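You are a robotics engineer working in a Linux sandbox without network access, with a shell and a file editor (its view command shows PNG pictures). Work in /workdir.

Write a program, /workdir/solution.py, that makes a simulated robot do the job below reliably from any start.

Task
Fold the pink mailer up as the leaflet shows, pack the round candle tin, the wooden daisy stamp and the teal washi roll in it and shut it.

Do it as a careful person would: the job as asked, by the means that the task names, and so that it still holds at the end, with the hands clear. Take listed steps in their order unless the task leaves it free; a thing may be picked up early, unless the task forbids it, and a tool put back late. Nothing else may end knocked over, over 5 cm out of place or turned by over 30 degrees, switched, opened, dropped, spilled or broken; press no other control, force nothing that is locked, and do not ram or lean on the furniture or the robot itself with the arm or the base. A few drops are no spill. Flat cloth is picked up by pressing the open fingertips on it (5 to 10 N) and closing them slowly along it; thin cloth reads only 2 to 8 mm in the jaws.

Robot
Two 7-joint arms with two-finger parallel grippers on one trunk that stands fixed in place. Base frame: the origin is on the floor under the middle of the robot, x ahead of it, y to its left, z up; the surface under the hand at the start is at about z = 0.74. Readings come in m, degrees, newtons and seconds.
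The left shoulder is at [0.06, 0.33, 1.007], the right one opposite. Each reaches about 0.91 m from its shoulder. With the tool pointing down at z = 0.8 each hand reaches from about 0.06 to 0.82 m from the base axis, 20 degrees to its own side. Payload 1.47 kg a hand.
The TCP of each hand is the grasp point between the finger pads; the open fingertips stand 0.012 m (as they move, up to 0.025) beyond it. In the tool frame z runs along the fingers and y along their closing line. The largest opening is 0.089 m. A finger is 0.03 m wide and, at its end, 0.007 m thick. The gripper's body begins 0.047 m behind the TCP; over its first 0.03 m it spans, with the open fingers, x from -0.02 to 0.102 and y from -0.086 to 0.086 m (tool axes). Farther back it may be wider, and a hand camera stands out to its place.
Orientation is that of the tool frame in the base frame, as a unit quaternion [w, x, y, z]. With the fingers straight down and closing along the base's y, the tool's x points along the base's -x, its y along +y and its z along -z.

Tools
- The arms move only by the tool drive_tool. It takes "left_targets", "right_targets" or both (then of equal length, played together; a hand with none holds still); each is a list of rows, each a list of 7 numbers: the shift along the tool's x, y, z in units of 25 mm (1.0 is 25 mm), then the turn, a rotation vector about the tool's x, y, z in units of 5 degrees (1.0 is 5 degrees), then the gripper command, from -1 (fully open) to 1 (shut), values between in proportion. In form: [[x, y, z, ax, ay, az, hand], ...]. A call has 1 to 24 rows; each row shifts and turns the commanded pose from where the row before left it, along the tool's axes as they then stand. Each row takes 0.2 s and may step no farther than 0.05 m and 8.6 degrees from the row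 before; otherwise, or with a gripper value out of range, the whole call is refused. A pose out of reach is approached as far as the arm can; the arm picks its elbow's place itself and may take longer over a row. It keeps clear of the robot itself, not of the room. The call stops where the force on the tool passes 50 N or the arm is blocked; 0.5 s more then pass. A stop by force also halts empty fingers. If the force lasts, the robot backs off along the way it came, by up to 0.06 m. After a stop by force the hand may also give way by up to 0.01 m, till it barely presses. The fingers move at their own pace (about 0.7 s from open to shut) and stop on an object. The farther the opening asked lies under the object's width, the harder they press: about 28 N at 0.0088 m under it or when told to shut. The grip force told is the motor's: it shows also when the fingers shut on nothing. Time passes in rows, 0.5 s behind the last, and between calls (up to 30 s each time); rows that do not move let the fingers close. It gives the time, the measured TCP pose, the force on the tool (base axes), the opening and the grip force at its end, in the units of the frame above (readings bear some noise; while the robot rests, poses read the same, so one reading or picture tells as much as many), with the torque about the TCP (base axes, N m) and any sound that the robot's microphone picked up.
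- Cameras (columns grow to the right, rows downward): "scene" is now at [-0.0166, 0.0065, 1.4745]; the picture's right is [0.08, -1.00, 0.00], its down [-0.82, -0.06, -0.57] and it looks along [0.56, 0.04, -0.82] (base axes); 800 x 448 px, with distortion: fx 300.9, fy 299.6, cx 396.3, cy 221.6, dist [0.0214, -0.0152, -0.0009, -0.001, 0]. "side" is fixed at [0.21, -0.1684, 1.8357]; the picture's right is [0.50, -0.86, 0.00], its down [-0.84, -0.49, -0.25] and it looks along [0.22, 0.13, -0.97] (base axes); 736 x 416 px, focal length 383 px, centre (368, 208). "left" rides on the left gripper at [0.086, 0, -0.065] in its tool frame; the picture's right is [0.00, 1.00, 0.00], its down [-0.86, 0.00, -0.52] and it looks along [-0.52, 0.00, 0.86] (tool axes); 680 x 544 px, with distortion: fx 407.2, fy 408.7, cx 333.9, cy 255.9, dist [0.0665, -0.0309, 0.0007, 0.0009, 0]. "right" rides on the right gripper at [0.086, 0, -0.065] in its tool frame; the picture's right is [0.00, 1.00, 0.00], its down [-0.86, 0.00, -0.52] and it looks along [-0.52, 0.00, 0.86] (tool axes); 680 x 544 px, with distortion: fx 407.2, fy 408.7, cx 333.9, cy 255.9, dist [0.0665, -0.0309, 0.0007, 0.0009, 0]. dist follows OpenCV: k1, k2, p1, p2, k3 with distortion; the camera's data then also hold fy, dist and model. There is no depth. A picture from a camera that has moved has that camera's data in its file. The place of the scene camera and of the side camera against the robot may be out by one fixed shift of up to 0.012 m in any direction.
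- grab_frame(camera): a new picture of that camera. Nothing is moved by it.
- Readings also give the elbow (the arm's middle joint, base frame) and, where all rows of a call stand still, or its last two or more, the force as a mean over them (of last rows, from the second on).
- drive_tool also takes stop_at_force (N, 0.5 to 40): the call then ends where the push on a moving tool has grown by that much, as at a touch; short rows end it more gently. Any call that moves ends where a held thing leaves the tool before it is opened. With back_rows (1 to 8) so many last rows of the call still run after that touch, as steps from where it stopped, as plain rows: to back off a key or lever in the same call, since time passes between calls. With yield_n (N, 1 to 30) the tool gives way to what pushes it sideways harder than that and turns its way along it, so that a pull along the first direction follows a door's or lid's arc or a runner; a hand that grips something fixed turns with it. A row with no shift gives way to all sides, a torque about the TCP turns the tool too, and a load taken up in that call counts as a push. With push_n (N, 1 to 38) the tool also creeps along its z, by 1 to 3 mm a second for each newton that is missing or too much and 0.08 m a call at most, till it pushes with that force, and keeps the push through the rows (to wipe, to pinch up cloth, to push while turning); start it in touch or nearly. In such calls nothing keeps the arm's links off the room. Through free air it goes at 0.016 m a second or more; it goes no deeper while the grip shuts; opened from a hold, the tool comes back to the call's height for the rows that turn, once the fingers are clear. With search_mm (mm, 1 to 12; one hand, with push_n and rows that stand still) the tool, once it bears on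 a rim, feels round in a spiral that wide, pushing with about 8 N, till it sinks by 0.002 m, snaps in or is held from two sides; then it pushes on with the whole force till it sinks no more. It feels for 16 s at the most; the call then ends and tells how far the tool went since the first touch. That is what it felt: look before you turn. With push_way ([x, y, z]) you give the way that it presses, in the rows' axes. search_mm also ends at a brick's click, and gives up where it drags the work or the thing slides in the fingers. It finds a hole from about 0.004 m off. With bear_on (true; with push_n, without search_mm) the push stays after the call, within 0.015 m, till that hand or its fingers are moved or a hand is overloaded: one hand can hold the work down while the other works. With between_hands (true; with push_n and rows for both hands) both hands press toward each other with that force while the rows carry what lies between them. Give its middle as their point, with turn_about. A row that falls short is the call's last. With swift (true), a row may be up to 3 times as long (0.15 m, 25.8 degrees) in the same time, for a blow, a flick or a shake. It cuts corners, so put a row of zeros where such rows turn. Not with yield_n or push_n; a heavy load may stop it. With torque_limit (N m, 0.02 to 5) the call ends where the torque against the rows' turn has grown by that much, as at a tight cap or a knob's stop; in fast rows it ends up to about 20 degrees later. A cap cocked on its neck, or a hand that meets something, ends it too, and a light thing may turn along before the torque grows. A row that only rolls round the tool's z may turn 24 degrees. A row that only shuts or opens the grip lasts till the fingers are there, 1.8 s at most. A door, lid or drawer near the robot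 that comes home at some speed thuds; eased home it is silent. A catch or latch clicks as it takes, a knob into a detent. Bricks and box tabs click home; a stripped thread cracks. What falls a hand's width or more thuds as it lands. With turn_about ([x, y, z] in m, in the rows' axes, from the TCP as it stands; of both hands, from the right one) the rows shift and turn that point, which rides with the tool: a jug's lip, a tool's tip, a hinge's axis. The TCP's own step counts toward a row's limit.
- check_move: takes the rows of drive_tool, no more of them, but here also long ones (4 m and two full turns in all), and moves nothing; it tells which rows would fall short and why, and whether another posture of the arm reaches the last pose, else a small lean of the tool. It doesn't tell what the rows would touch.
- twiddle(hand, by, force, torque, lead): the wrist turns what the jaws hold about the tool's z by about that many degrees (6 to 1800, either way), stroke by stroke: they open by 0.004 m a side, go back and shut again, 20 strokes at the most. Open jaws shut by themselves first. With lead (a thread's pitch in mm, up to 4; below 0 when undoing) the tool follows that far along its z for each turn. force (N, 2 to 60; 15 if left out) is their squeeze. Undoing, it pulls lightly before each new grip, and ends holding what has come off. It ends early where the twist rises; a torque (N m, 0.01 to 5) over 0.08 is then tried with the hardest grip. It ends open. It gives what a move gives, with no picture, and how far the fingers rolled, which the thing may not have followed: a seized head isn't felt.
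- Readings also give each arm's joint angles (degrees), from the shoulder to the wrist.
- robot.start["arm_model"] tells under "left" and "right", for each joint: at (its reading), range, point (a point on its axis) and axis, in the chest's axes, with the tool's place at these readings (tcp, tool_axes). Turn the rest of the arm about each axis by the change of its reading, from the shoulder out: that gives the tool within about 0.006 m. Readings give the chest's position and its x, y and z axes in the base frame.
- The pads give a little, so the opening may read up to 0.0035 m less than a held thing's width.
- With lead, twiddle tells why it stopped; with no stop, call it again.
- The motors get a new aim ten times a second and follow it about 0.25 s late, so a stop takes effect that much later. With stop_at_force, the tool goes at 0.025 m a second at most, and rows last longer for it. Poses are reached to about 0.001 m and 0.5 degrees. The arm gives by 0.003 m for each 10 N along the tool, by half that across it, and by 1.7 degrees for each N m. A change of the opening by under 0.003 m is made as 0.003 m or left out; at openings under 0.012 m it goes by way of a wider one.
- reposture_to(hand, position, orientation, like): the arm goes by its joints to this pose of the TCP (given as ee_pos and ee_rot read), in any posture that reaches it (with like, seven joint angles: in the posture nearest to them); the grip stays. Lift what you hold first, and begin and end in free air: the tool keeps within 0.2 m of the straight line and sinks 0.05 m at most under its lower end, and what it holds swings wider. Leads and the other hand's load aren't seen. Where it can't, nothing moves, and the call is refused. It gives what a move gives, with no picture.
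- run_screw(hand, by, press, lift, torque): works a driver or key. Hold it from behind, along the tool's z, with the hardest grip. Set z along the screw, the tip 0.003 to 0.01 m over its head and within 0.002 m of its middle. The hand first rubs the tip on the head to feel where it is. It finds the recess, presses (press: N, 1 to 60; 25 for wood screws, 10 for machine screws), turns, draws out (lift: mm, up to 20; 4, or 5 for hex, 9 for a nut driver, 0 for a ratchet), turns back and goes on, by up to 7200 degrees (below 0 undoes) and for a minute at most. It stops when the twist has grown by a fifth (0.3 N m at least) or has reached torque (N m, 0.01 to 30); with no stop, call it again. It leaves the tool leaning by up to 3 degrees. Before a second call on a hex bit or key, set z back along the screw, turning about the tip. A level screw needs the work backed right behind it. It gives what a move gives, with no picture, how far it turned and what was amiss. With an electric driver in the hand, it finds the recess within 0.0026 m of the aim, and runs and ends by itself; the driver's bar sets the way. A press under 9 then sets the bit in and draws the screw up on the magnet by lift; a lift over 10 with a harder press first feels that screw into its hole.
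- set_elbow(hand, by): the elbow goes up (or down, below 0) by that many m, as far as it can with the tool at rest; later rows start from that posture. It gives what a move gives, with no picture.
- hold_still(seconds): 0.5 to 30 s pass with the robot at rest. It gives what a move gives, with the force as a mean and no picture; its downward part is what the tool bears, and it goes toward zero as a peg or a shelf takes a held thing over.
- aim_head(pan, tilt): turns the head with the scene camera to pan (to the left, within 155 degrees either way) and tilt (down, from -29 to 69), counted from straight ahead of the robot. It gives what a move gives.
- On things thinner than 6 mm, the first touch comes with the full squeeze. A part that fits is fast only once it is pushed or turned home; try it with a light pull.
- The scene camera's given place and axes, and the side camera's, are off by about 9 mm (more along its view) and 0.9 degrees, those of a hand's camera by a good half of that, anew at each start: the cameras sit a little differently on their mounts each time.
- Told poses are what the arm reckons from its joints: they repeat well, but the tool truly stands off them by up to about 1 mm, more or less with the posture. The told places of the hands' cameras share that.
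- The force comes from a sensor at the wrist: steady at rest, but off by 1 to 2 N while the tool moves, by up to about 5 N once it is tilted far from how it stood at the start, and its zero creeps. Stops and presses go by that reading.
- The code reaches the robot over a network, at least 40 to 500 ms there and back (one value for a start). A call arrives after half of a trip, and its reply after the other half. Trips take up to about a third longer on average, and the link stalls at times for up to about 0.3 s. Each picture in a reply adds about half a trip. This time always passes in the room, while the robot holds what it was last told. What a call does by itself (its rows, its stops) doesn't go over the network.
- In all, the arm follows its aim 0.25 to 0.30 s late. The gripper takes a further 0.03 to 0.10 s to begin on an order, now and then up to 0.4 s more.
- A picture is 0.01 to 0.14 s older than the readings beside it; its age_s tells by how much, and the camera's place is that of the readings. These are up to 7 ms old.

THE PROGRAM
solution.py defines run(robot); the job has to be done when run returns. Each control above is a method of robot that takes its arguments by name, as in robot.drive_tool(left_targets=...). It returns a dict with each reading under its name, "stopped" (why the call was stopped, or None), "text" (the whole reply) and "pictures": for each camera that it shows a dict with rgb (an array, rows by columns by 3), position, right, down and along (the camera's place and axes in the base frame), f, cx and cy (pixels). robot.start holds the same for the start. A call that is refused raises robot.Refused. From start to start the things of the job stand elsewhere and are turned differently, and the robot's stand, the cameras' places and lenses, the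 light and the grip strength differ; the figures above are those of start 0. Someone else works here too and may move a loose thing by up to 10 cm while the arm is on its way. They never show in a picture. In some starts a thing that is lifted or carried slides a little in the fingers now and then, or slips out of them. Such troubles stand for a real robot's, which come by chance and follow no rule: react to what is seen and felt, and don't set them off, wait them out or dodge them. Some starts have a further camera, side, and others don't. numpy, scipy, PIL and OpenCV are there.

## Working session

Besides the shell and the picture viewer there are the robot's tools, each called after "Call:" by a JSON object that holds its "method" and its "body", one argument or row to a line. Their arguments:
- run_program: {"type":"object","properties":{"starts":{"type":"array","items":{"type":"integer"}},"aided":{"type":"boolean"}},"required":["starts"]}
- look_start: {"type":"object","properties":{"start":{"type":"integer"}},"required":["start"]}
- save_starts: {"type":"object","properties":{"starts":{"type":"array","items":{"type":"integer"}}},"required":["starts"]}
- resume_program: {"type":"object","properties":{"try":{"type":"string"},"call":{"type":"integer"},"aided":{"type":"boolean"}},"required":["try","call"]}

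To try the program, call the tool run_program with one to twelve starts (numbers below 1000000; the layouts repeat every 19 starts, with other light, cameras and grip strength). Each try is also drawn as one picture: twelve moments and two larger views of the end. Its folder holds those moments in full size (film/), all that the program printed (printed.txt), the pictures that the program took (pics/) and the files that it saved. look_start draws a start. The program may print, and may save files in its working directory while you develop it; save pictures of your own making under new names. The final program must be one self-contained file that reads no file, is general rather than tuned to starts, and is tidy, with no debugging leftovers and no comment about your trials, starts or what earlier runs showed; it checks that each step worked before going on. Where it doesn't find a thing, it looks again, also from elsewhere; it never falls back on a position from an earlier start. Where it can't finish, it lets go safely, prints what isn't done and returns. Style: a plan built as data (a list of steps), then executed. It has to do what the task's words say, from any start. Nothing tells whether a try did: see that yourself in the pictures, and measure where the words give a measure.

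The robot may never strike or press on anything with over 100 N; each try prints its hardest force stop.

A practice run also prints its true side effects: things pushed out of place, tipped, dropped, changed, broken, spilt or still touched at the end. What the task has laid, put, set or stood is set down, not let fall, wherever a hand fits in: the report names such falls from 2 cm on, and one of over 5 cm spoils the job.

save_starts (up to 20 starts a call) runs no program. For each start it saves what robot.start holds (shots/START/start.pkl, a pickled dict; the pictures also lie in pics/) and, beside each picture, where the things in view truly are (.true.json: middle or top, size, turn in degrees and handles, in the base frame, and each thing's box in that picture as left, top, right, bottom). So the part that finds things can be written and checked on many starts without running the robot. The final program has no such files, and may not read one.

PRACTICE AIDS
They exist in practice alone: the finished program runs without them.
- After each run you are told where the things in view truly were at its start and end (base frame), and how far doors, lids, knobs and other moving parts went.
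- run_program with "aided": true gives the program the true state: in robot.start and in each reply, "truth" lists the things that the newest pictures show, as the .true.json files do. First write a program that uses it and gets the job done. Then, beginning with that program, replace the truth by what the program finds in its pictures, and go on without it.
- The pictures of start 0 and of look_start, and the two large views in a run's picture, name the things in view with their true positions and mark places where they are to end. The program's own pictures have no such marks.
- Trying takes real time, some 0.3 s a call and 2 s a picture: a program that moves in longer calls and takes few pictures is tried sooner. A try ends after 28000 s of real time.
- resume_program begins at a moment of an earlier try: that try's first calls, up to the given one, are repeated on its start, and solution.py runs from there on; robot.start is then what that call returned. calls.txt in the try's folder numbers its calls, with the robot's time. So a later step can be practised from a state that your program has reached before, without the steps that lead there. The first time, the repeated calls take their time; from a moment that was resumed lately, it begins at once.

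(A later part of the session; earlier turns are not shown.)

View /workdir/v/ov0.png

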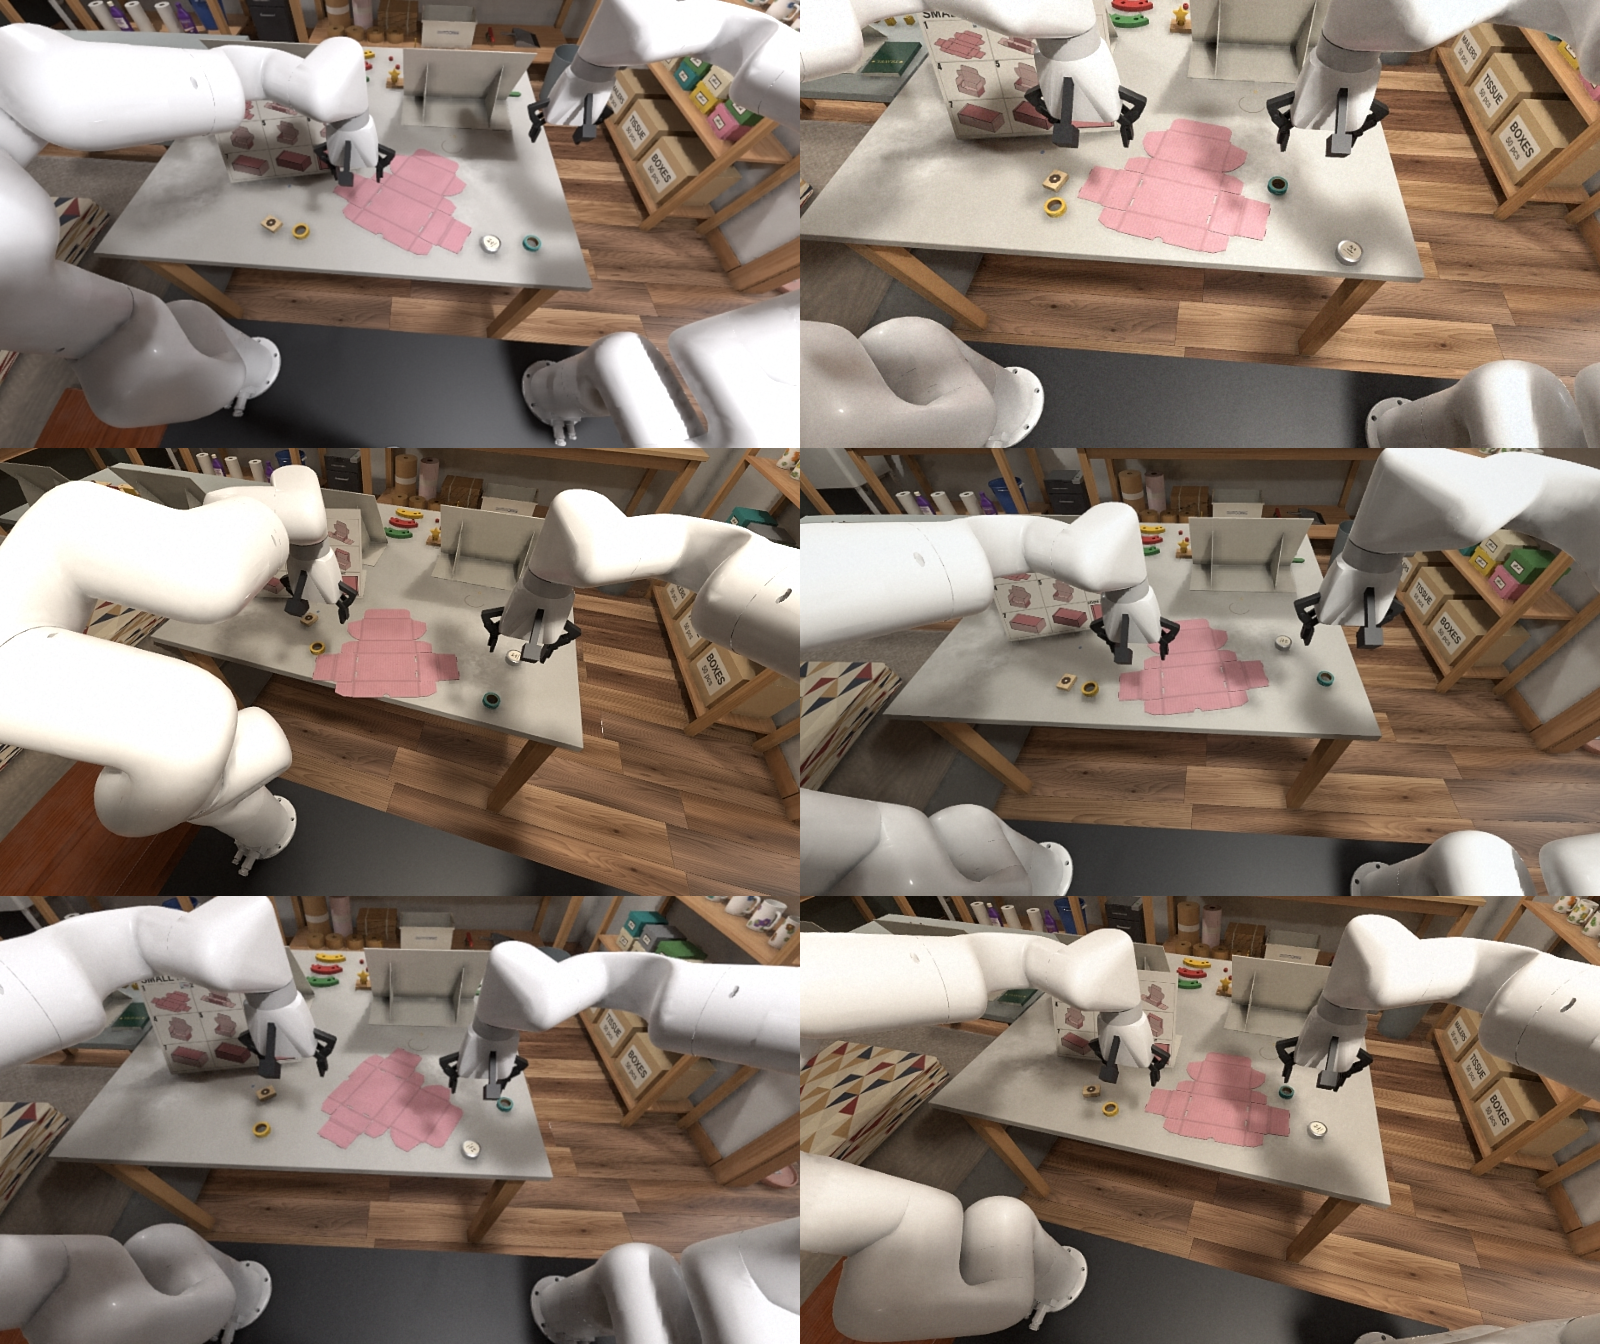

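View /workdir/v/ov1.png

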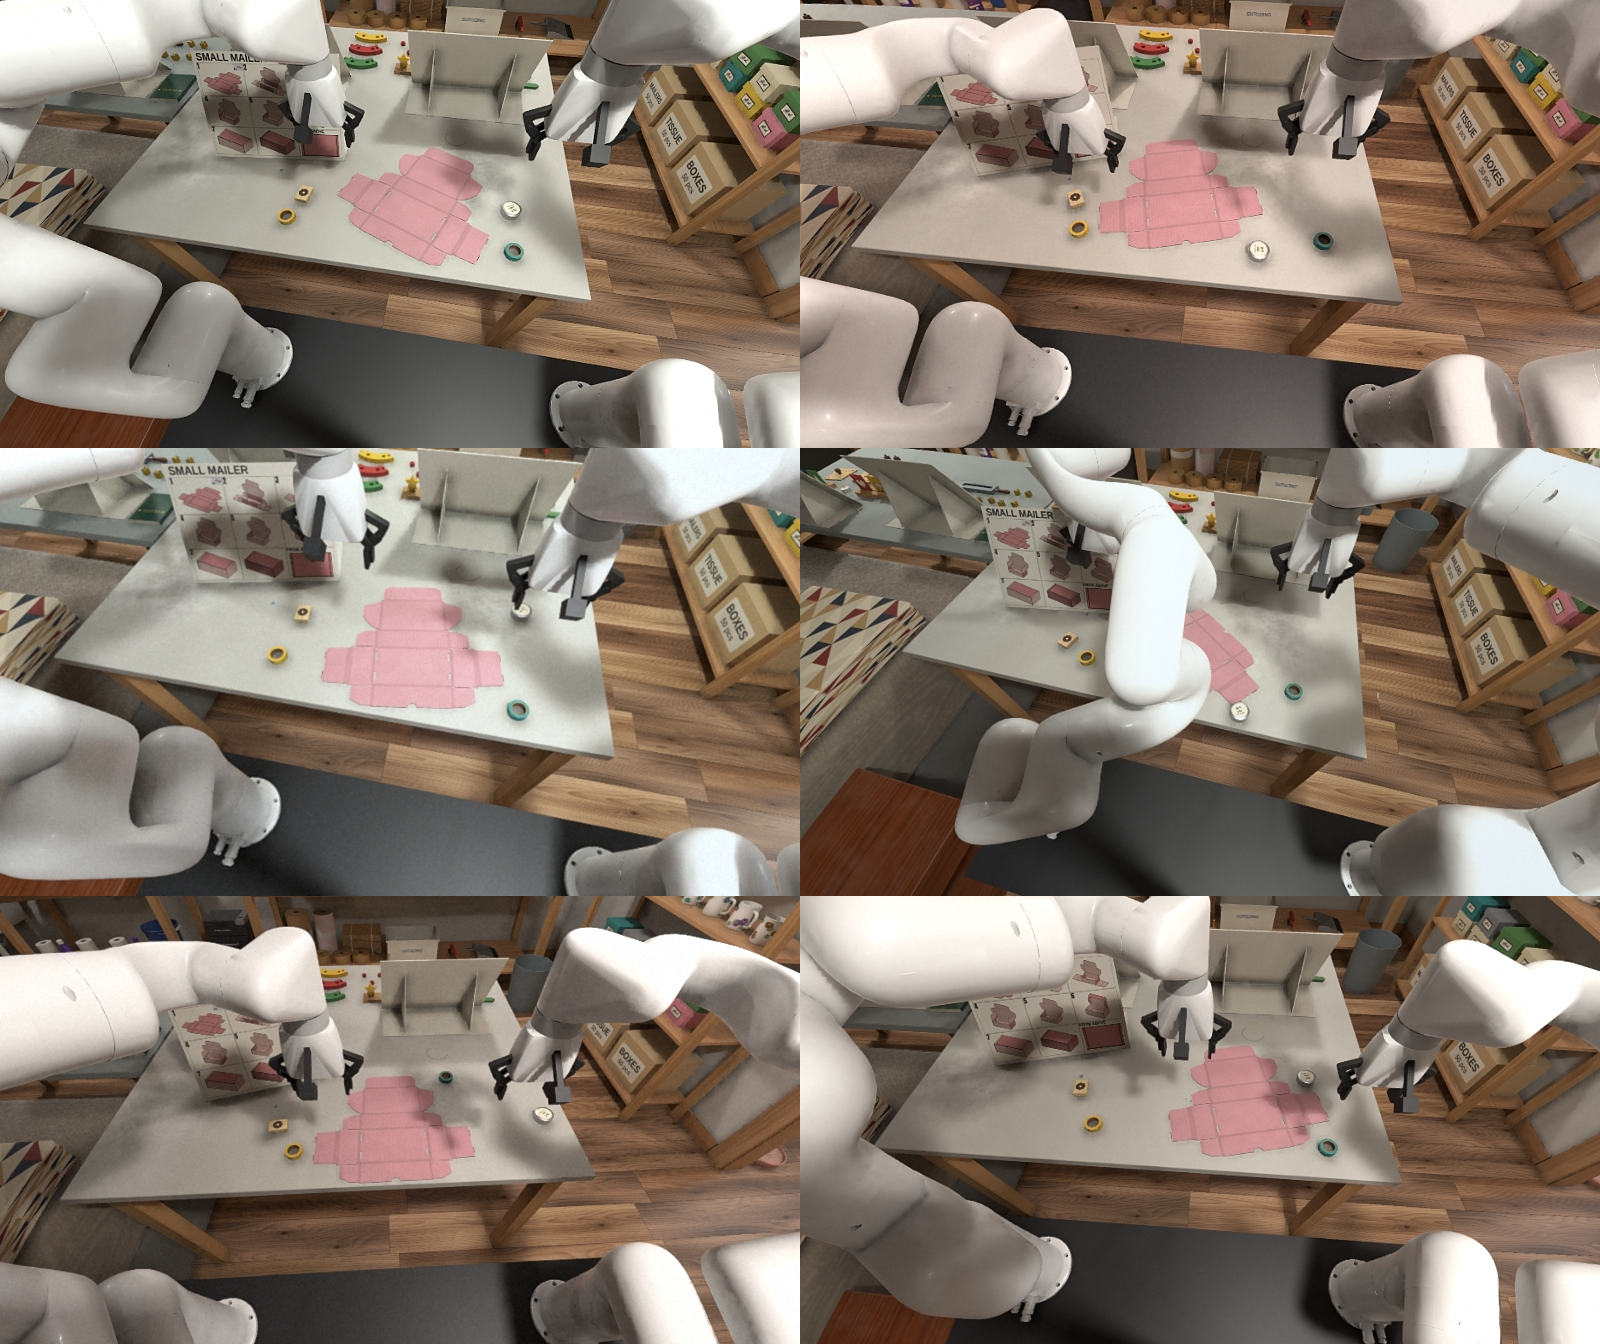

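View /workdir/v/ov2.png

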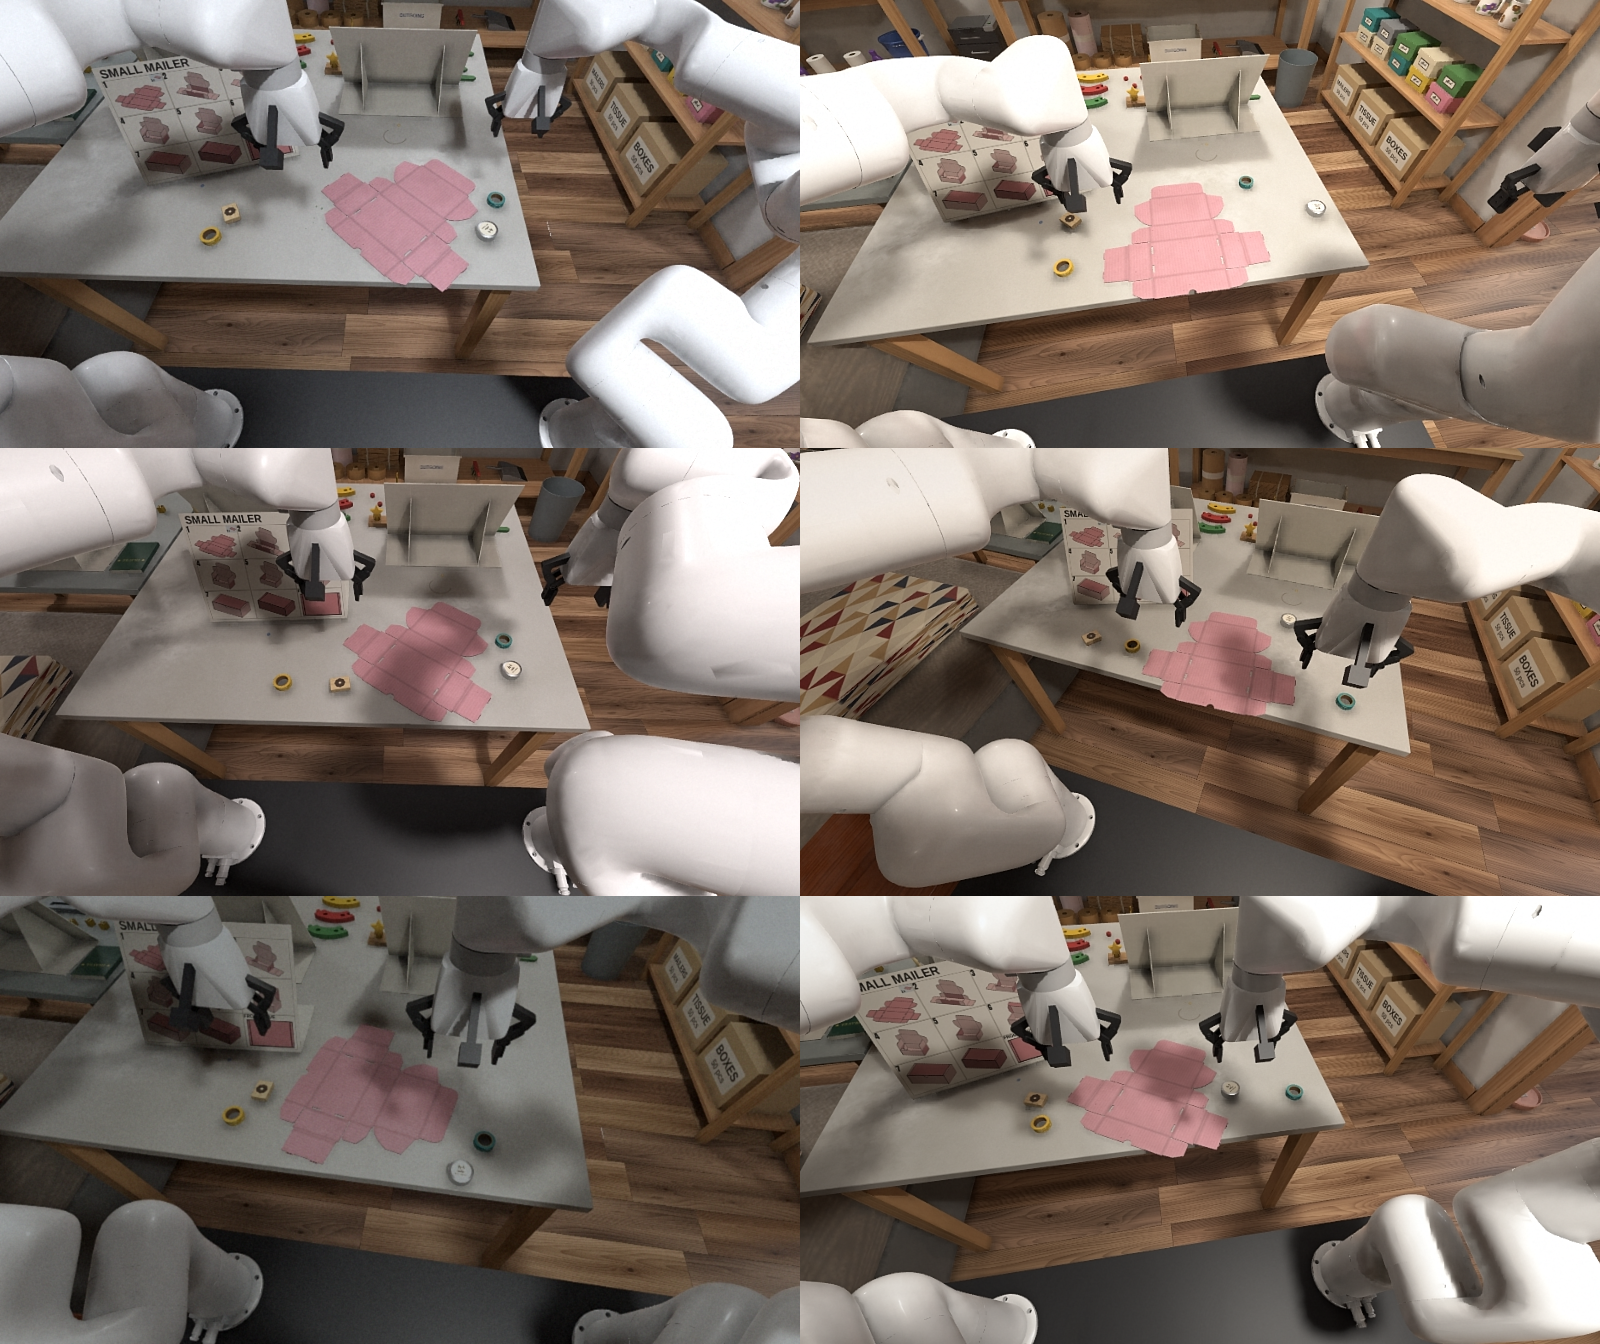

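```bash
cd /workdir; cat > dev/lib0.py <<'E'
import numpy as np, cv2, pickle, json
from scipy.spatial.transform import Rotation as Rot
def q2R(q): return Rot.from_quat([q[1],q[2],q[3],q[0]]).as_matrix()
def R2q(R):
    q=Rot.from_matrix(R).as_quat(); return [q[3],q[0],q[1],q[2]]
def rot(axis,deg):
    a={'x':[1,0,0],'y':[0,1,0],'z':[0,0,1]}.get(axis,None) if isinstance(axis,str) else axis
    a=np.array(a,float); return Rot.from_rotvec(a/np.linalg.norm(a)*np.radians(deg)).as_matrix()
DOWN=np.diag([-1.,1,-1])
class Bot:
    def __init__(s,robot):
        s.r=robot; s.last=robot.start; s.grip={'left':-1.,'right':-1.}
    def pose(s,h): return np.array(s.last[h+'_ee_pos']),q2R(s.last[h+'_ee_rot'])
    def rows(s,h,ways,step=0.04,turn=7.5):
        p,R=s.pose(h); out=[]; g=s.grip[h]
        for w in ways:
            p1,R1=np.array(w[0],float),w[1]
            if len(w)>2: g=w[2]
            rv=Rot.from_matrix(R.T@R1).as_rotvec()
            n=max(1,int(np.ceil(max(np.linalg.norm(p1-p)/step,np.degrees(np.linalg.norm(rv))/turn))))
            d=(p1-p)/n
            for i in range(n):
                out.append([*(R.T@d/0.025),*(np.degrees(rv)/n/5),g])
                R=R@Rot.from_rotvec(rv/n).as_matrix()
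            p=p1
        s.grip[h]=g
        return [[float(v) for v in r] for r in out]
    def go(s,h,ways,step=0.04,turn=7.5,**kw):
        rows=s.rows(h,ways,step,turn)
        for i in range(0,len(rows),24):
            s.last=s.r.drive_tool(**{h+'_targets':rows[i:i+24]},**kw)
            if s.last['stopped']: print('STOP',s.last['stopped']); break
        return s.last
    def grab(s,c):
        r=s.r.grab_frame(camera=c); return r
E
cat dev/lib0.py > solution.py; cat >> solution.py <<'E'
def run(robot):
    b=Bot(robot)
    print(json.dumps(robot.start.get('truth')))
    r=b.go('left',[([0.45,0.36,1.0],rot('z',10)@rot('y',-25)@DOWN)])
    print(r['text']); print(list(r.keys())); print(list(r['pictures']))
    r=b.grab('left'); print(r['text'])
    b.go('left',[([0.58,0.36,0.93],rot('z',10)@rot('y',-30)@DOWN)]); b.grab('left')
    b.go('left',[([0.58,0.30,0.97],rot('z',10)@rot('y',-45)@DOWN)]); b.grab('left')
    b.go('left',[([0.60,0.43,0.97],rot('z',10)@rot('y',-45)@DOWN)]); b.grab('left')
    b.go('left',[([0.40,0.45,1.05],DOWN)])
    b.go('right',[([0.54,0.05,1.0],rot('z',-10)@rot('y',20)@DOWN)]); r=b.grab('right'); print(json.dumps(r.get('truth')))
    b.go('right',[([0.50,-0.1,0.86],rot('z',-10)@rot('y',20)@DOWN)]); r=b.grab('right')
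    b.go('right',[([0.65,-0.05,0.88],rot('z',-10)@rot('y',20)@DOWN)]); r=b.grab('right')
    b.go('right',[([0.40,-0.05,0.78],rot('z',-10)@rot('y',-20)@DOWN)]); r=b.grab('right')
    b.go('right',[([0.40,-0.45,1.05],DOWN)])
    r=b.grab('scene'); print(json.dumps(r.get('truth')))
    r=b.grab('side'); print(json.dumps(r.get('truth')))
E
```

```text
(no output)
```

Call:
{"method": "run_program", "body": {
  "starts": [0],
  "aided": true
}}

```text
start 0: the program ran to its end; ended at 22 s after 20 calls; force stops 0; side effects: none; picture: runs/002_start0/film.png
truly, at the start (base frame, m): pink mailer middle [0.528, 0.032, 0.741], turned -117.0 degrees; round candle tin middle [0.417, -0.233, 0.751], turned -50.0 degrees; pink mailer inside top [0.531, 0.03, 0.743], turned -117.0 degrees; wooden daisy stamp middle [0.438, 0.4, 0.749], turned 62.0 degrees; washi roll middle [0.431, -0.35, 0.748], turned -132.0 degrees; pink mailer front wall middle [0.451, 0.07, 0.741], turned to 0.0 degrees (shut 90.0, open 0.0); pink mailer left front ear middle [0.506, 0.177, 0.741], turned to -0.0 degrees (shut 90.0, open 0.0); pink mailer left outer wall middle [0.585, 0.146, 0.741], turned to -0.0 degrees (shut 90.0, open 0.0); pink mailer left wall top middle [0.599, 0.175, 0.741], turned to 0.0 degrees (shut 90.0, open 0.0); pink mailer right front ear middle [0.399, -0.037, 0.741], turned to -0.0 degrees (shut 90.0, open 0.0); washi roll middle [0.42, 0.31, 0.748], turned 0.0 degrees; pink mailer left inner wall middle [0.614, 0.203, 0.741], turned to 0.0 degrees (shut 90.0, open 0.0); pink mailer back wall middle [0.604, -0.007, 0.741], turned to -0.0 degrees (shut 90.0, open 0.0); pink mailer right outer wall middle [0.47, -0.082, 0.741], turned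 to -0.0 degrees (shut 90.0, open 0.0); pink mailer left back ear middle [0.657, 0.101, 0.741], turned to 0.0 degrees (shut 90.0, open 0.0); pink mailer right wall top middle [0.456, -0.111, 0.741], turned to 0.0 degrees (shut 90.0, open 0.0)
truly, at the end (base frame, m): pink mailer middle [0.528, 0.032, 0.741], turned -117.0 degrees; round candle tin middle [0.417, -0.233, 0.751], turned -50.0 degrees; pink mailer inside top [0.531, 0.03, 0.743], turned -117.0 degrees; wooden daisy stamp middle [0.438, 0.4, 0.749], turned 62.0 degrees; washi roll middle [0.431, -0.35, 0.748], turned -132.0 degrees; washi roll middle [0.42, 0.31, 0.748], turned 0.0 degrees; leaflet middle [0.731, 0.402, 0.873], turned -77.0 degrees; pink mailer left front ear middle [0.506, 0.177, 0.741], turned to -0.0 degrees (shut 90.0, open 0.0); pink mailer right inner wall middle [0.442, -0.139, 0.741], turned to 0.0 degrees (shut 90.0, open 0.0); pink mailer left inner wall middle [0.614, 0.203, 0.741], turned to 0.0 degrees (shut 90.0, open 0.0)
truly, parts that move: pink mailer front wall turns from 90 (shut) to 0 (open) degrees: 0 at the start, 0 to 0 on the way, 0 at the end; pink mailer left front ear turns from 90 (shut) to 0 (open) degrees: -0 at the start, -0 to -0 on the way, -0 at the end; pink mailer left outer wall turns from 90 (shut) to 0 (open) degrees: -0 at the start, -0 to -0 on the way, -0 at the end; pink mailer left wall top turns from 90 (shut) to 0 (open) degrees: 0 at the start, 0 to 0 on the way, 0 at the end; pink mailer right front ear turns from 90 (shut) to 0 (open) degrees: -0 at the start, -0 to -0 on the way, -0 at the end; pink mailer left inner wall turns from 90 (shut) to 0 (open) degrees: 0 at the start, 0 to 0 on the way, 0 at the end; pink mailer back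 wall turns from 90 (shut) to 0 (open) degrees: -0 at the start, -0 to -0 on the way, -0 at the end; pink mailer right outer wall turns from 90 (shut) to 0 (open) degrees: -0 at the start, -0 to -0 on the way, -0 at the end
lt": 0, "foot_top_z": [0.74, 0.756]}, {"name": "leaflet", "centre": [0.731, 0.402, 0.873], "size": [0.42, 0.193, 0.265], "yaw": -77.0, "tilt": 0, "foot_top_z": [0.74, 1.005]}, {"name": "pink mailer left front ear", "centre": [0.506, 0.177, 0.741], "handles": [[0.518, 0.192, 0.741]], "moves": "turns", "axis": [0.89, -0.45, 0.0], "pivot": [0.493, 0.155, 0.741], "now": -0.0, "shut_open": [90.0, 0.0]}, {"name": "pink mailer right inner wall", "centre": [0.442, -0.139, 0.741], "handles": [[0.432, -0.158, 0.741]], "moves": "turns", "axis": [-0.89, 0.45, 0.0], "pivot": [0.455, -0.114, 0.741], "now": 0.0, "shut_open": [90.0, 0.0]}, {"name": "pink mailer left inner wall", "centre": [0.614, 0.203, 0.741], "handles": [[0.623, 0.222, 0.741]], "moves": "turns", "axis": [0.89, -0.45, 0.0], "pivot": [0.601, 0.178, 0.741], "now": 0.0, "shut_open": [90.0, 0.0]}]
[{"name": "pink mailer", "centre": [0.528, 0.032, 0.741], "size": [0.196, 0.113, 0.003], "yaw": -117.0, "tilt": 0, "foot_top_z": [0.74, 0.743]}, {"name": "round candle tin", "centre": [0.417, -0.233, 0.751], "size": [0.053, 0.053, 0.022], "yaw": -50.0, "tilt": 0, "foot_top_z": [0.74, 0.762]}, {"name": "pink mailer inside", "top": [0.531, 0.03, 0.743], "size": [0.152, 0.086], "yaw": -117.0}, {"name": "wooden daisy stamp", "centre": [0.438, 0.4, 0.749], "size": [0.052, 0.038, 0.018], "yaw": 62.0, "tilt": 0, "foot_top_z": [0.74, 0.758]}, {"name": "washi roll", "centre": [0.431, -0.35, 0.748], "size": [0.046, 0.046, 0.016], "yaw": -132.0, "tilt": 0, "foot_top_z": [0.74, 0.756]}, {"name": "washi roll", "centre": [0.42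, 0.31, 0.748], "size": [0.046, 0.046, 0.016], "yaw": 0.0, "tilt": 0, "foot_top_z": [0.74, 0.756]}, {"name": "leaflet", "centre": [0.731, 0.402, 0.873], "size": [0.42, 0.193, 0.265], "yaw": -77.0, "tilt": 0, "foot_top_z": [0.74, 1.005]}, {"name": "pink mailer left front ear", "centre": [0.506, 0.177, 0.741], "handles": [[0.518, 0.192, 0.741]], "moves": "turns", "axis": [0.89, -0.45, 0.0], "pivot": [0.493, 0.155, 0.741], "now": -0.0, "shut_open": [90.0, 0.0]}, {"name": "pink mailer right inner wall", "centre": [0.442, -0.139, 0.741], "handles": [[0.432, -0.158, 0.741]], "moves": "turns", "axis": [-0.89, 0.45, 0.0], "pivot": [0.455, -0.114, 0.741], "now": 0.0, "shut_open": [90.0, 0.0]}, {"name": "pink mailer left inner wall", "centre": [0.614, 0.203, 0.741], "handles": [[0.623, 0.222, 0.741]], "moves": "turns", "axis": [0.89, -0.45, 0.0], "pivot": [0.601, 0.178, 0.741], "now": 0.0, "shut_open": [90.0, 0.0]}]
```

```bash
cd /workdir; ls -R runs | head -70; cat runs/002_start0/calls.txt | cut -c1-300; cut -c1-600 runs/002_start0/printed.txt
```

```text
runs:
002_start0

runs/002_start0:
calls.txt
film
film.png
pics
printed.txt
solution.py

runs/002_start0/film:
00_0s.png
01_0s.png
02_7s.png
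03_7s.png
04_13s.png
05_13s.png
06_19s.png
07_19s.png
08_22s.png
09_22s.png
10_22s.png
11_22s.png

runs/002_start0/pics:
000_left.json
000_left.png
000_right.json
000_right.png
000_scene.json
000_scene.png
000_side.json
000_side.png
002_left.json
002_left.png
004_left.json
004_left.png
006_left.json
006_left.png
009_left.json
009_left.png
013_right.json
013_right.png
015_right.json
015_right.png
017_right.json
017_right.png
020_right.json
020_right.png
022_scene.json
022_scene.png
023_side.json
023_side.png
1 2.0 s drive_tool
2 2.1 s grab_frame
3 3.5 s drive_tool
4 3.6 s grab_frame
5 4.8 s drive_tool
6 4.9 s grab_frame
7 7.2 s drive_tool
8 7.3 s grab_frame
9 10.1 s drive_tool
10 12.8 s drive_tool
11 13.0 s grab_frame
12 14.7 s drive_tool
13 14.8 s grab_frame
14 16.4 s drive_tool
15 16.5 s grab_frame
16 18.6 s drive_tool
17 18.7 s grab_frame
18 22.0 s drive_tool
19 22.1 s grab_frame
20 22.2 s grab_frame
[{"name": "pink mailer", "centre": [0.528, 0.032, 0.741], "size": [0.196, 0.113, 0.003], "yaw": -117.0, "tilt": 0, "foot_top_z": [0.74, 0.743]}, {"name": "round candle tin", "centre": [0.417, -0.233, 0.751], "size": [0.053, 0.053, 0.022], "yaw": -50.0, "tilt": 0, "foot_top_z": [0.74, 0.762]}, {"name": "pink mailer inside", "top": [0.531, 0.03, 0.743], "size": [0.152, 0.086], "yaw": -117.0}, {"name": "wooden daisy stamp", "centre": [0.438, 0.4, 0.749], "size": [0.052, 0.038, 0.018], "yaw": 62.0, "tilt": 0, "foot_top_z": [0.74, 0.758]}, {"name": "washi roll", "centre": [0.431, -0.35, 0.748], "si
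time: 2.0
left_ee_pos: [0.4494, 0.3598, 1.0002]
left_ee_rot: [0.217, -0.084, 0.972, 0.02]
left_wrist_force: [-0.6, -0.9, 0.1]
left_wrist_torque: [0.11, -0.08, 0.04]
left_finger_gap: 0.0887
left_finger_force: 0.0
left_joint angles: [20.9, -37.1, -22.3, 150.4, -26.7, 41.9, -153.8]
left_elbow: [-0.0621, 0.3978, 1.2702]
right_ee_pos: [0.5457, -0.3179, 1.0325]
right_ee_rot: [0.001, 0.0, 1.0, -0.001]
right_wrist_force: [0.0, -0.1, 0.0]
right_wrist_torque: [0.02, -0.02, 0.0]
right_finger_gap: 0.0887
right_finger_force: 0.0
right_joint angles: [102.4, -28.4, -84.9, 103.2, -28.8, 80.8, -156.7]
right_elbow: [0.1401, -0.451, 1.2671]
left joints allow a turn about the tool's z of: [50.0, -360.0]
chest position: [-0.0, 0.0001, 1.0071]
chest axes: [[1.0, 0.0001, 0.0], [-0.0001, 1.0, 0.0], [0.0, 0.0, 1.0]]
head pan, tilt: [4.4, 55.5]
['stopped', 'text', 'time', 'left_ee_pos', 'left_ee_rot', 'left_wrist_force', 'left_wrist_torque', 'left_finger_gap', 'left_finger_force', 'left_joint angles', 'left_elbow', 'right_ee_pos', 'right_ee_rot', 'right_wrist_force', 'right_wrist_torque', 'right_finger_gap', 'right_finger_force', 'right_joint angles', 'right_elbow', "left joints allow a turn about the tool's z of", 'chest position', 'chest axes', 'head pan, tilt', 'truth', 'pictures']
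[]
taken
[{"name": "pink mailer", "centre": [0.528, 0.032, 0.741], "size": [0.196, 0.113, 0.003], "yaw": -117.0, "tilt": 0, "foot_top_z": [0.74, 0.743]}, {"name": "round candle tin", "centre": [0.417, -0.233, 0.751], "size": [0.053, 0.053, 0.022], "yaw": -50.0, "tilt": 0, "foot_top_z": [0.74, 0.762]}, {"name": "pink mailer inside", "top": [0.531, 0.03, 0.743], "size": [0.152, 0.086], "yaw": -117.0}, {"name": "wooden daisy stamp", "centre": [0.438, 0.4, 0.749], "size": [0.052, 0.038, 0.018], "yaw": 62.0, "tilt": 0, "foot_top_z": [0.74, 0.758]}, {"name": "washi roll", "centre": [0.431, -0.35, 0.748], "si
[{"name": "pink mailer", "centre": [0.528, 0.032, 0.741], "size": [0.196, 0.113, 0.003], "yaw": -117.0, "tilt": 0, "foot_top_z": [0.74, 0.743]}, {"name": "round candle tin", "centre": [0.417, -0.233, 0.751], "size": [0.053, 0.053, 0.022], "yaw": -50.0, "tilt": 0, "foot_top_z": [0.74, 0.762]}, {"name": "pink mailer inside", "top": [0.531, 0.03, 0.743], "size": [0.152, 0.086], "yaw": -117.0}, {"name": "wooden daisy stamp", "centre": [0.438, 0.4, 0.749], "size": [0.052, 0.038, 0.018], "yaw": 62.0, "tilt": 0, "foot_top_z": [0.74, 0.758]}, {"name": "washi roll", "centre": [0.431, -0.35, 0.748], "si
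[{"name": "pink mailer", "centre": [0.528, 0.032, 0.741], "size": [0.196, 0.113, 0.003], "yaw": -117.0, "tilt": 0, "foot_top_z": [0.74, 0.743]}, {"name": "round candle tin", "centre": [0.417, -0.233, 0.751], "size": [0.053, 0.053, 0.022], "yaw": -50.0, "tilt": 0, "foot_top_z": [0.74, 0.762]}, {"name": "pink mailer inside", "top": [0.531, 0.03, 0.743], "size": [0.152, 0.086], "yaw": -117.0}, {"name": "wooden daisy stamp", "centre": [0.438, 0.4, 0.749], "size": [0.052, 0.038, 0.018], "yaw": 62.0, "tilt": 0, "foot_top_z": [0.74, 0.758]}, {"name": "washi roll", "centre": [0.431, -0.35, 0.748], "si
```

View /workdir/runs/002_start0/pics/002_left.png

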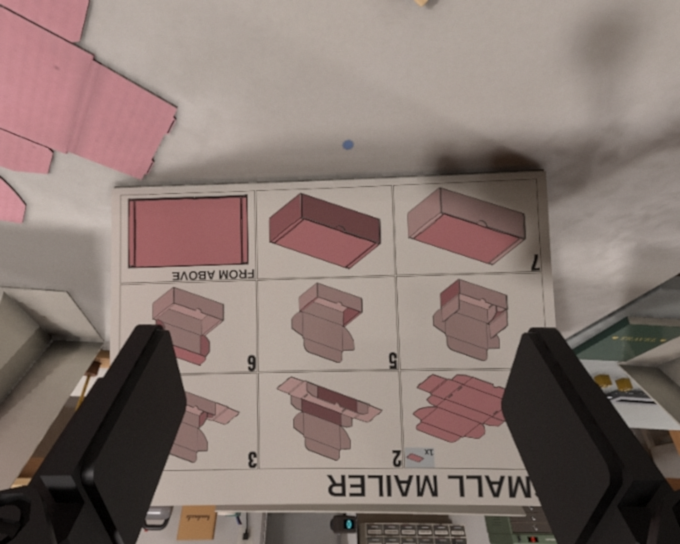

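```bash
cd /workdir; cat > dev/mont.py <<'E'
import sys,cv2,numpy as np
out=sys.argv[1]; cols=int(sys.argv[2]); w=int(sys.argv[3]); fs=sys.argv[4:]
L=[]
for f in fs:
    i=cv2.imread(f); i=cv2.resize(i,(w,int(i.shape[0]*w/i.shape[1])),interpolation=cv2.INTER_AREA if w<i.shape[1] else cv2.INTER_CUBIC)
    cv2.putText(i,'/'.join(f.split('/')[-3::2])[:-4],(4,16),0,0.5,(0,255,0),1); L.append(i)
h=max(i.shape[0] for i in L)
L=[np.vstack([i,np.zeros((h-i.shape[0],w,3),np.uint8)]) for i in L]
while len(L)%cols: L.append(np.zeros_like(L[0]))
cv2.imwrite(out,np.vstack([np.hstack(L[i:i+cols]) for i in range(0,len(L),cols)]))
E
P=runs/002_start0/pics; python3 dev/mont.py v/a.png 2 900 $P/004_left.png $P/006_left.png $P/009_left.png $P/013_right.png;  python3 dev/mont.py v/b.png 2 900 $P/015_right.png $P/017_right.png $P/020_right.png $P/022_scene.png
```

```text
(no output)
```

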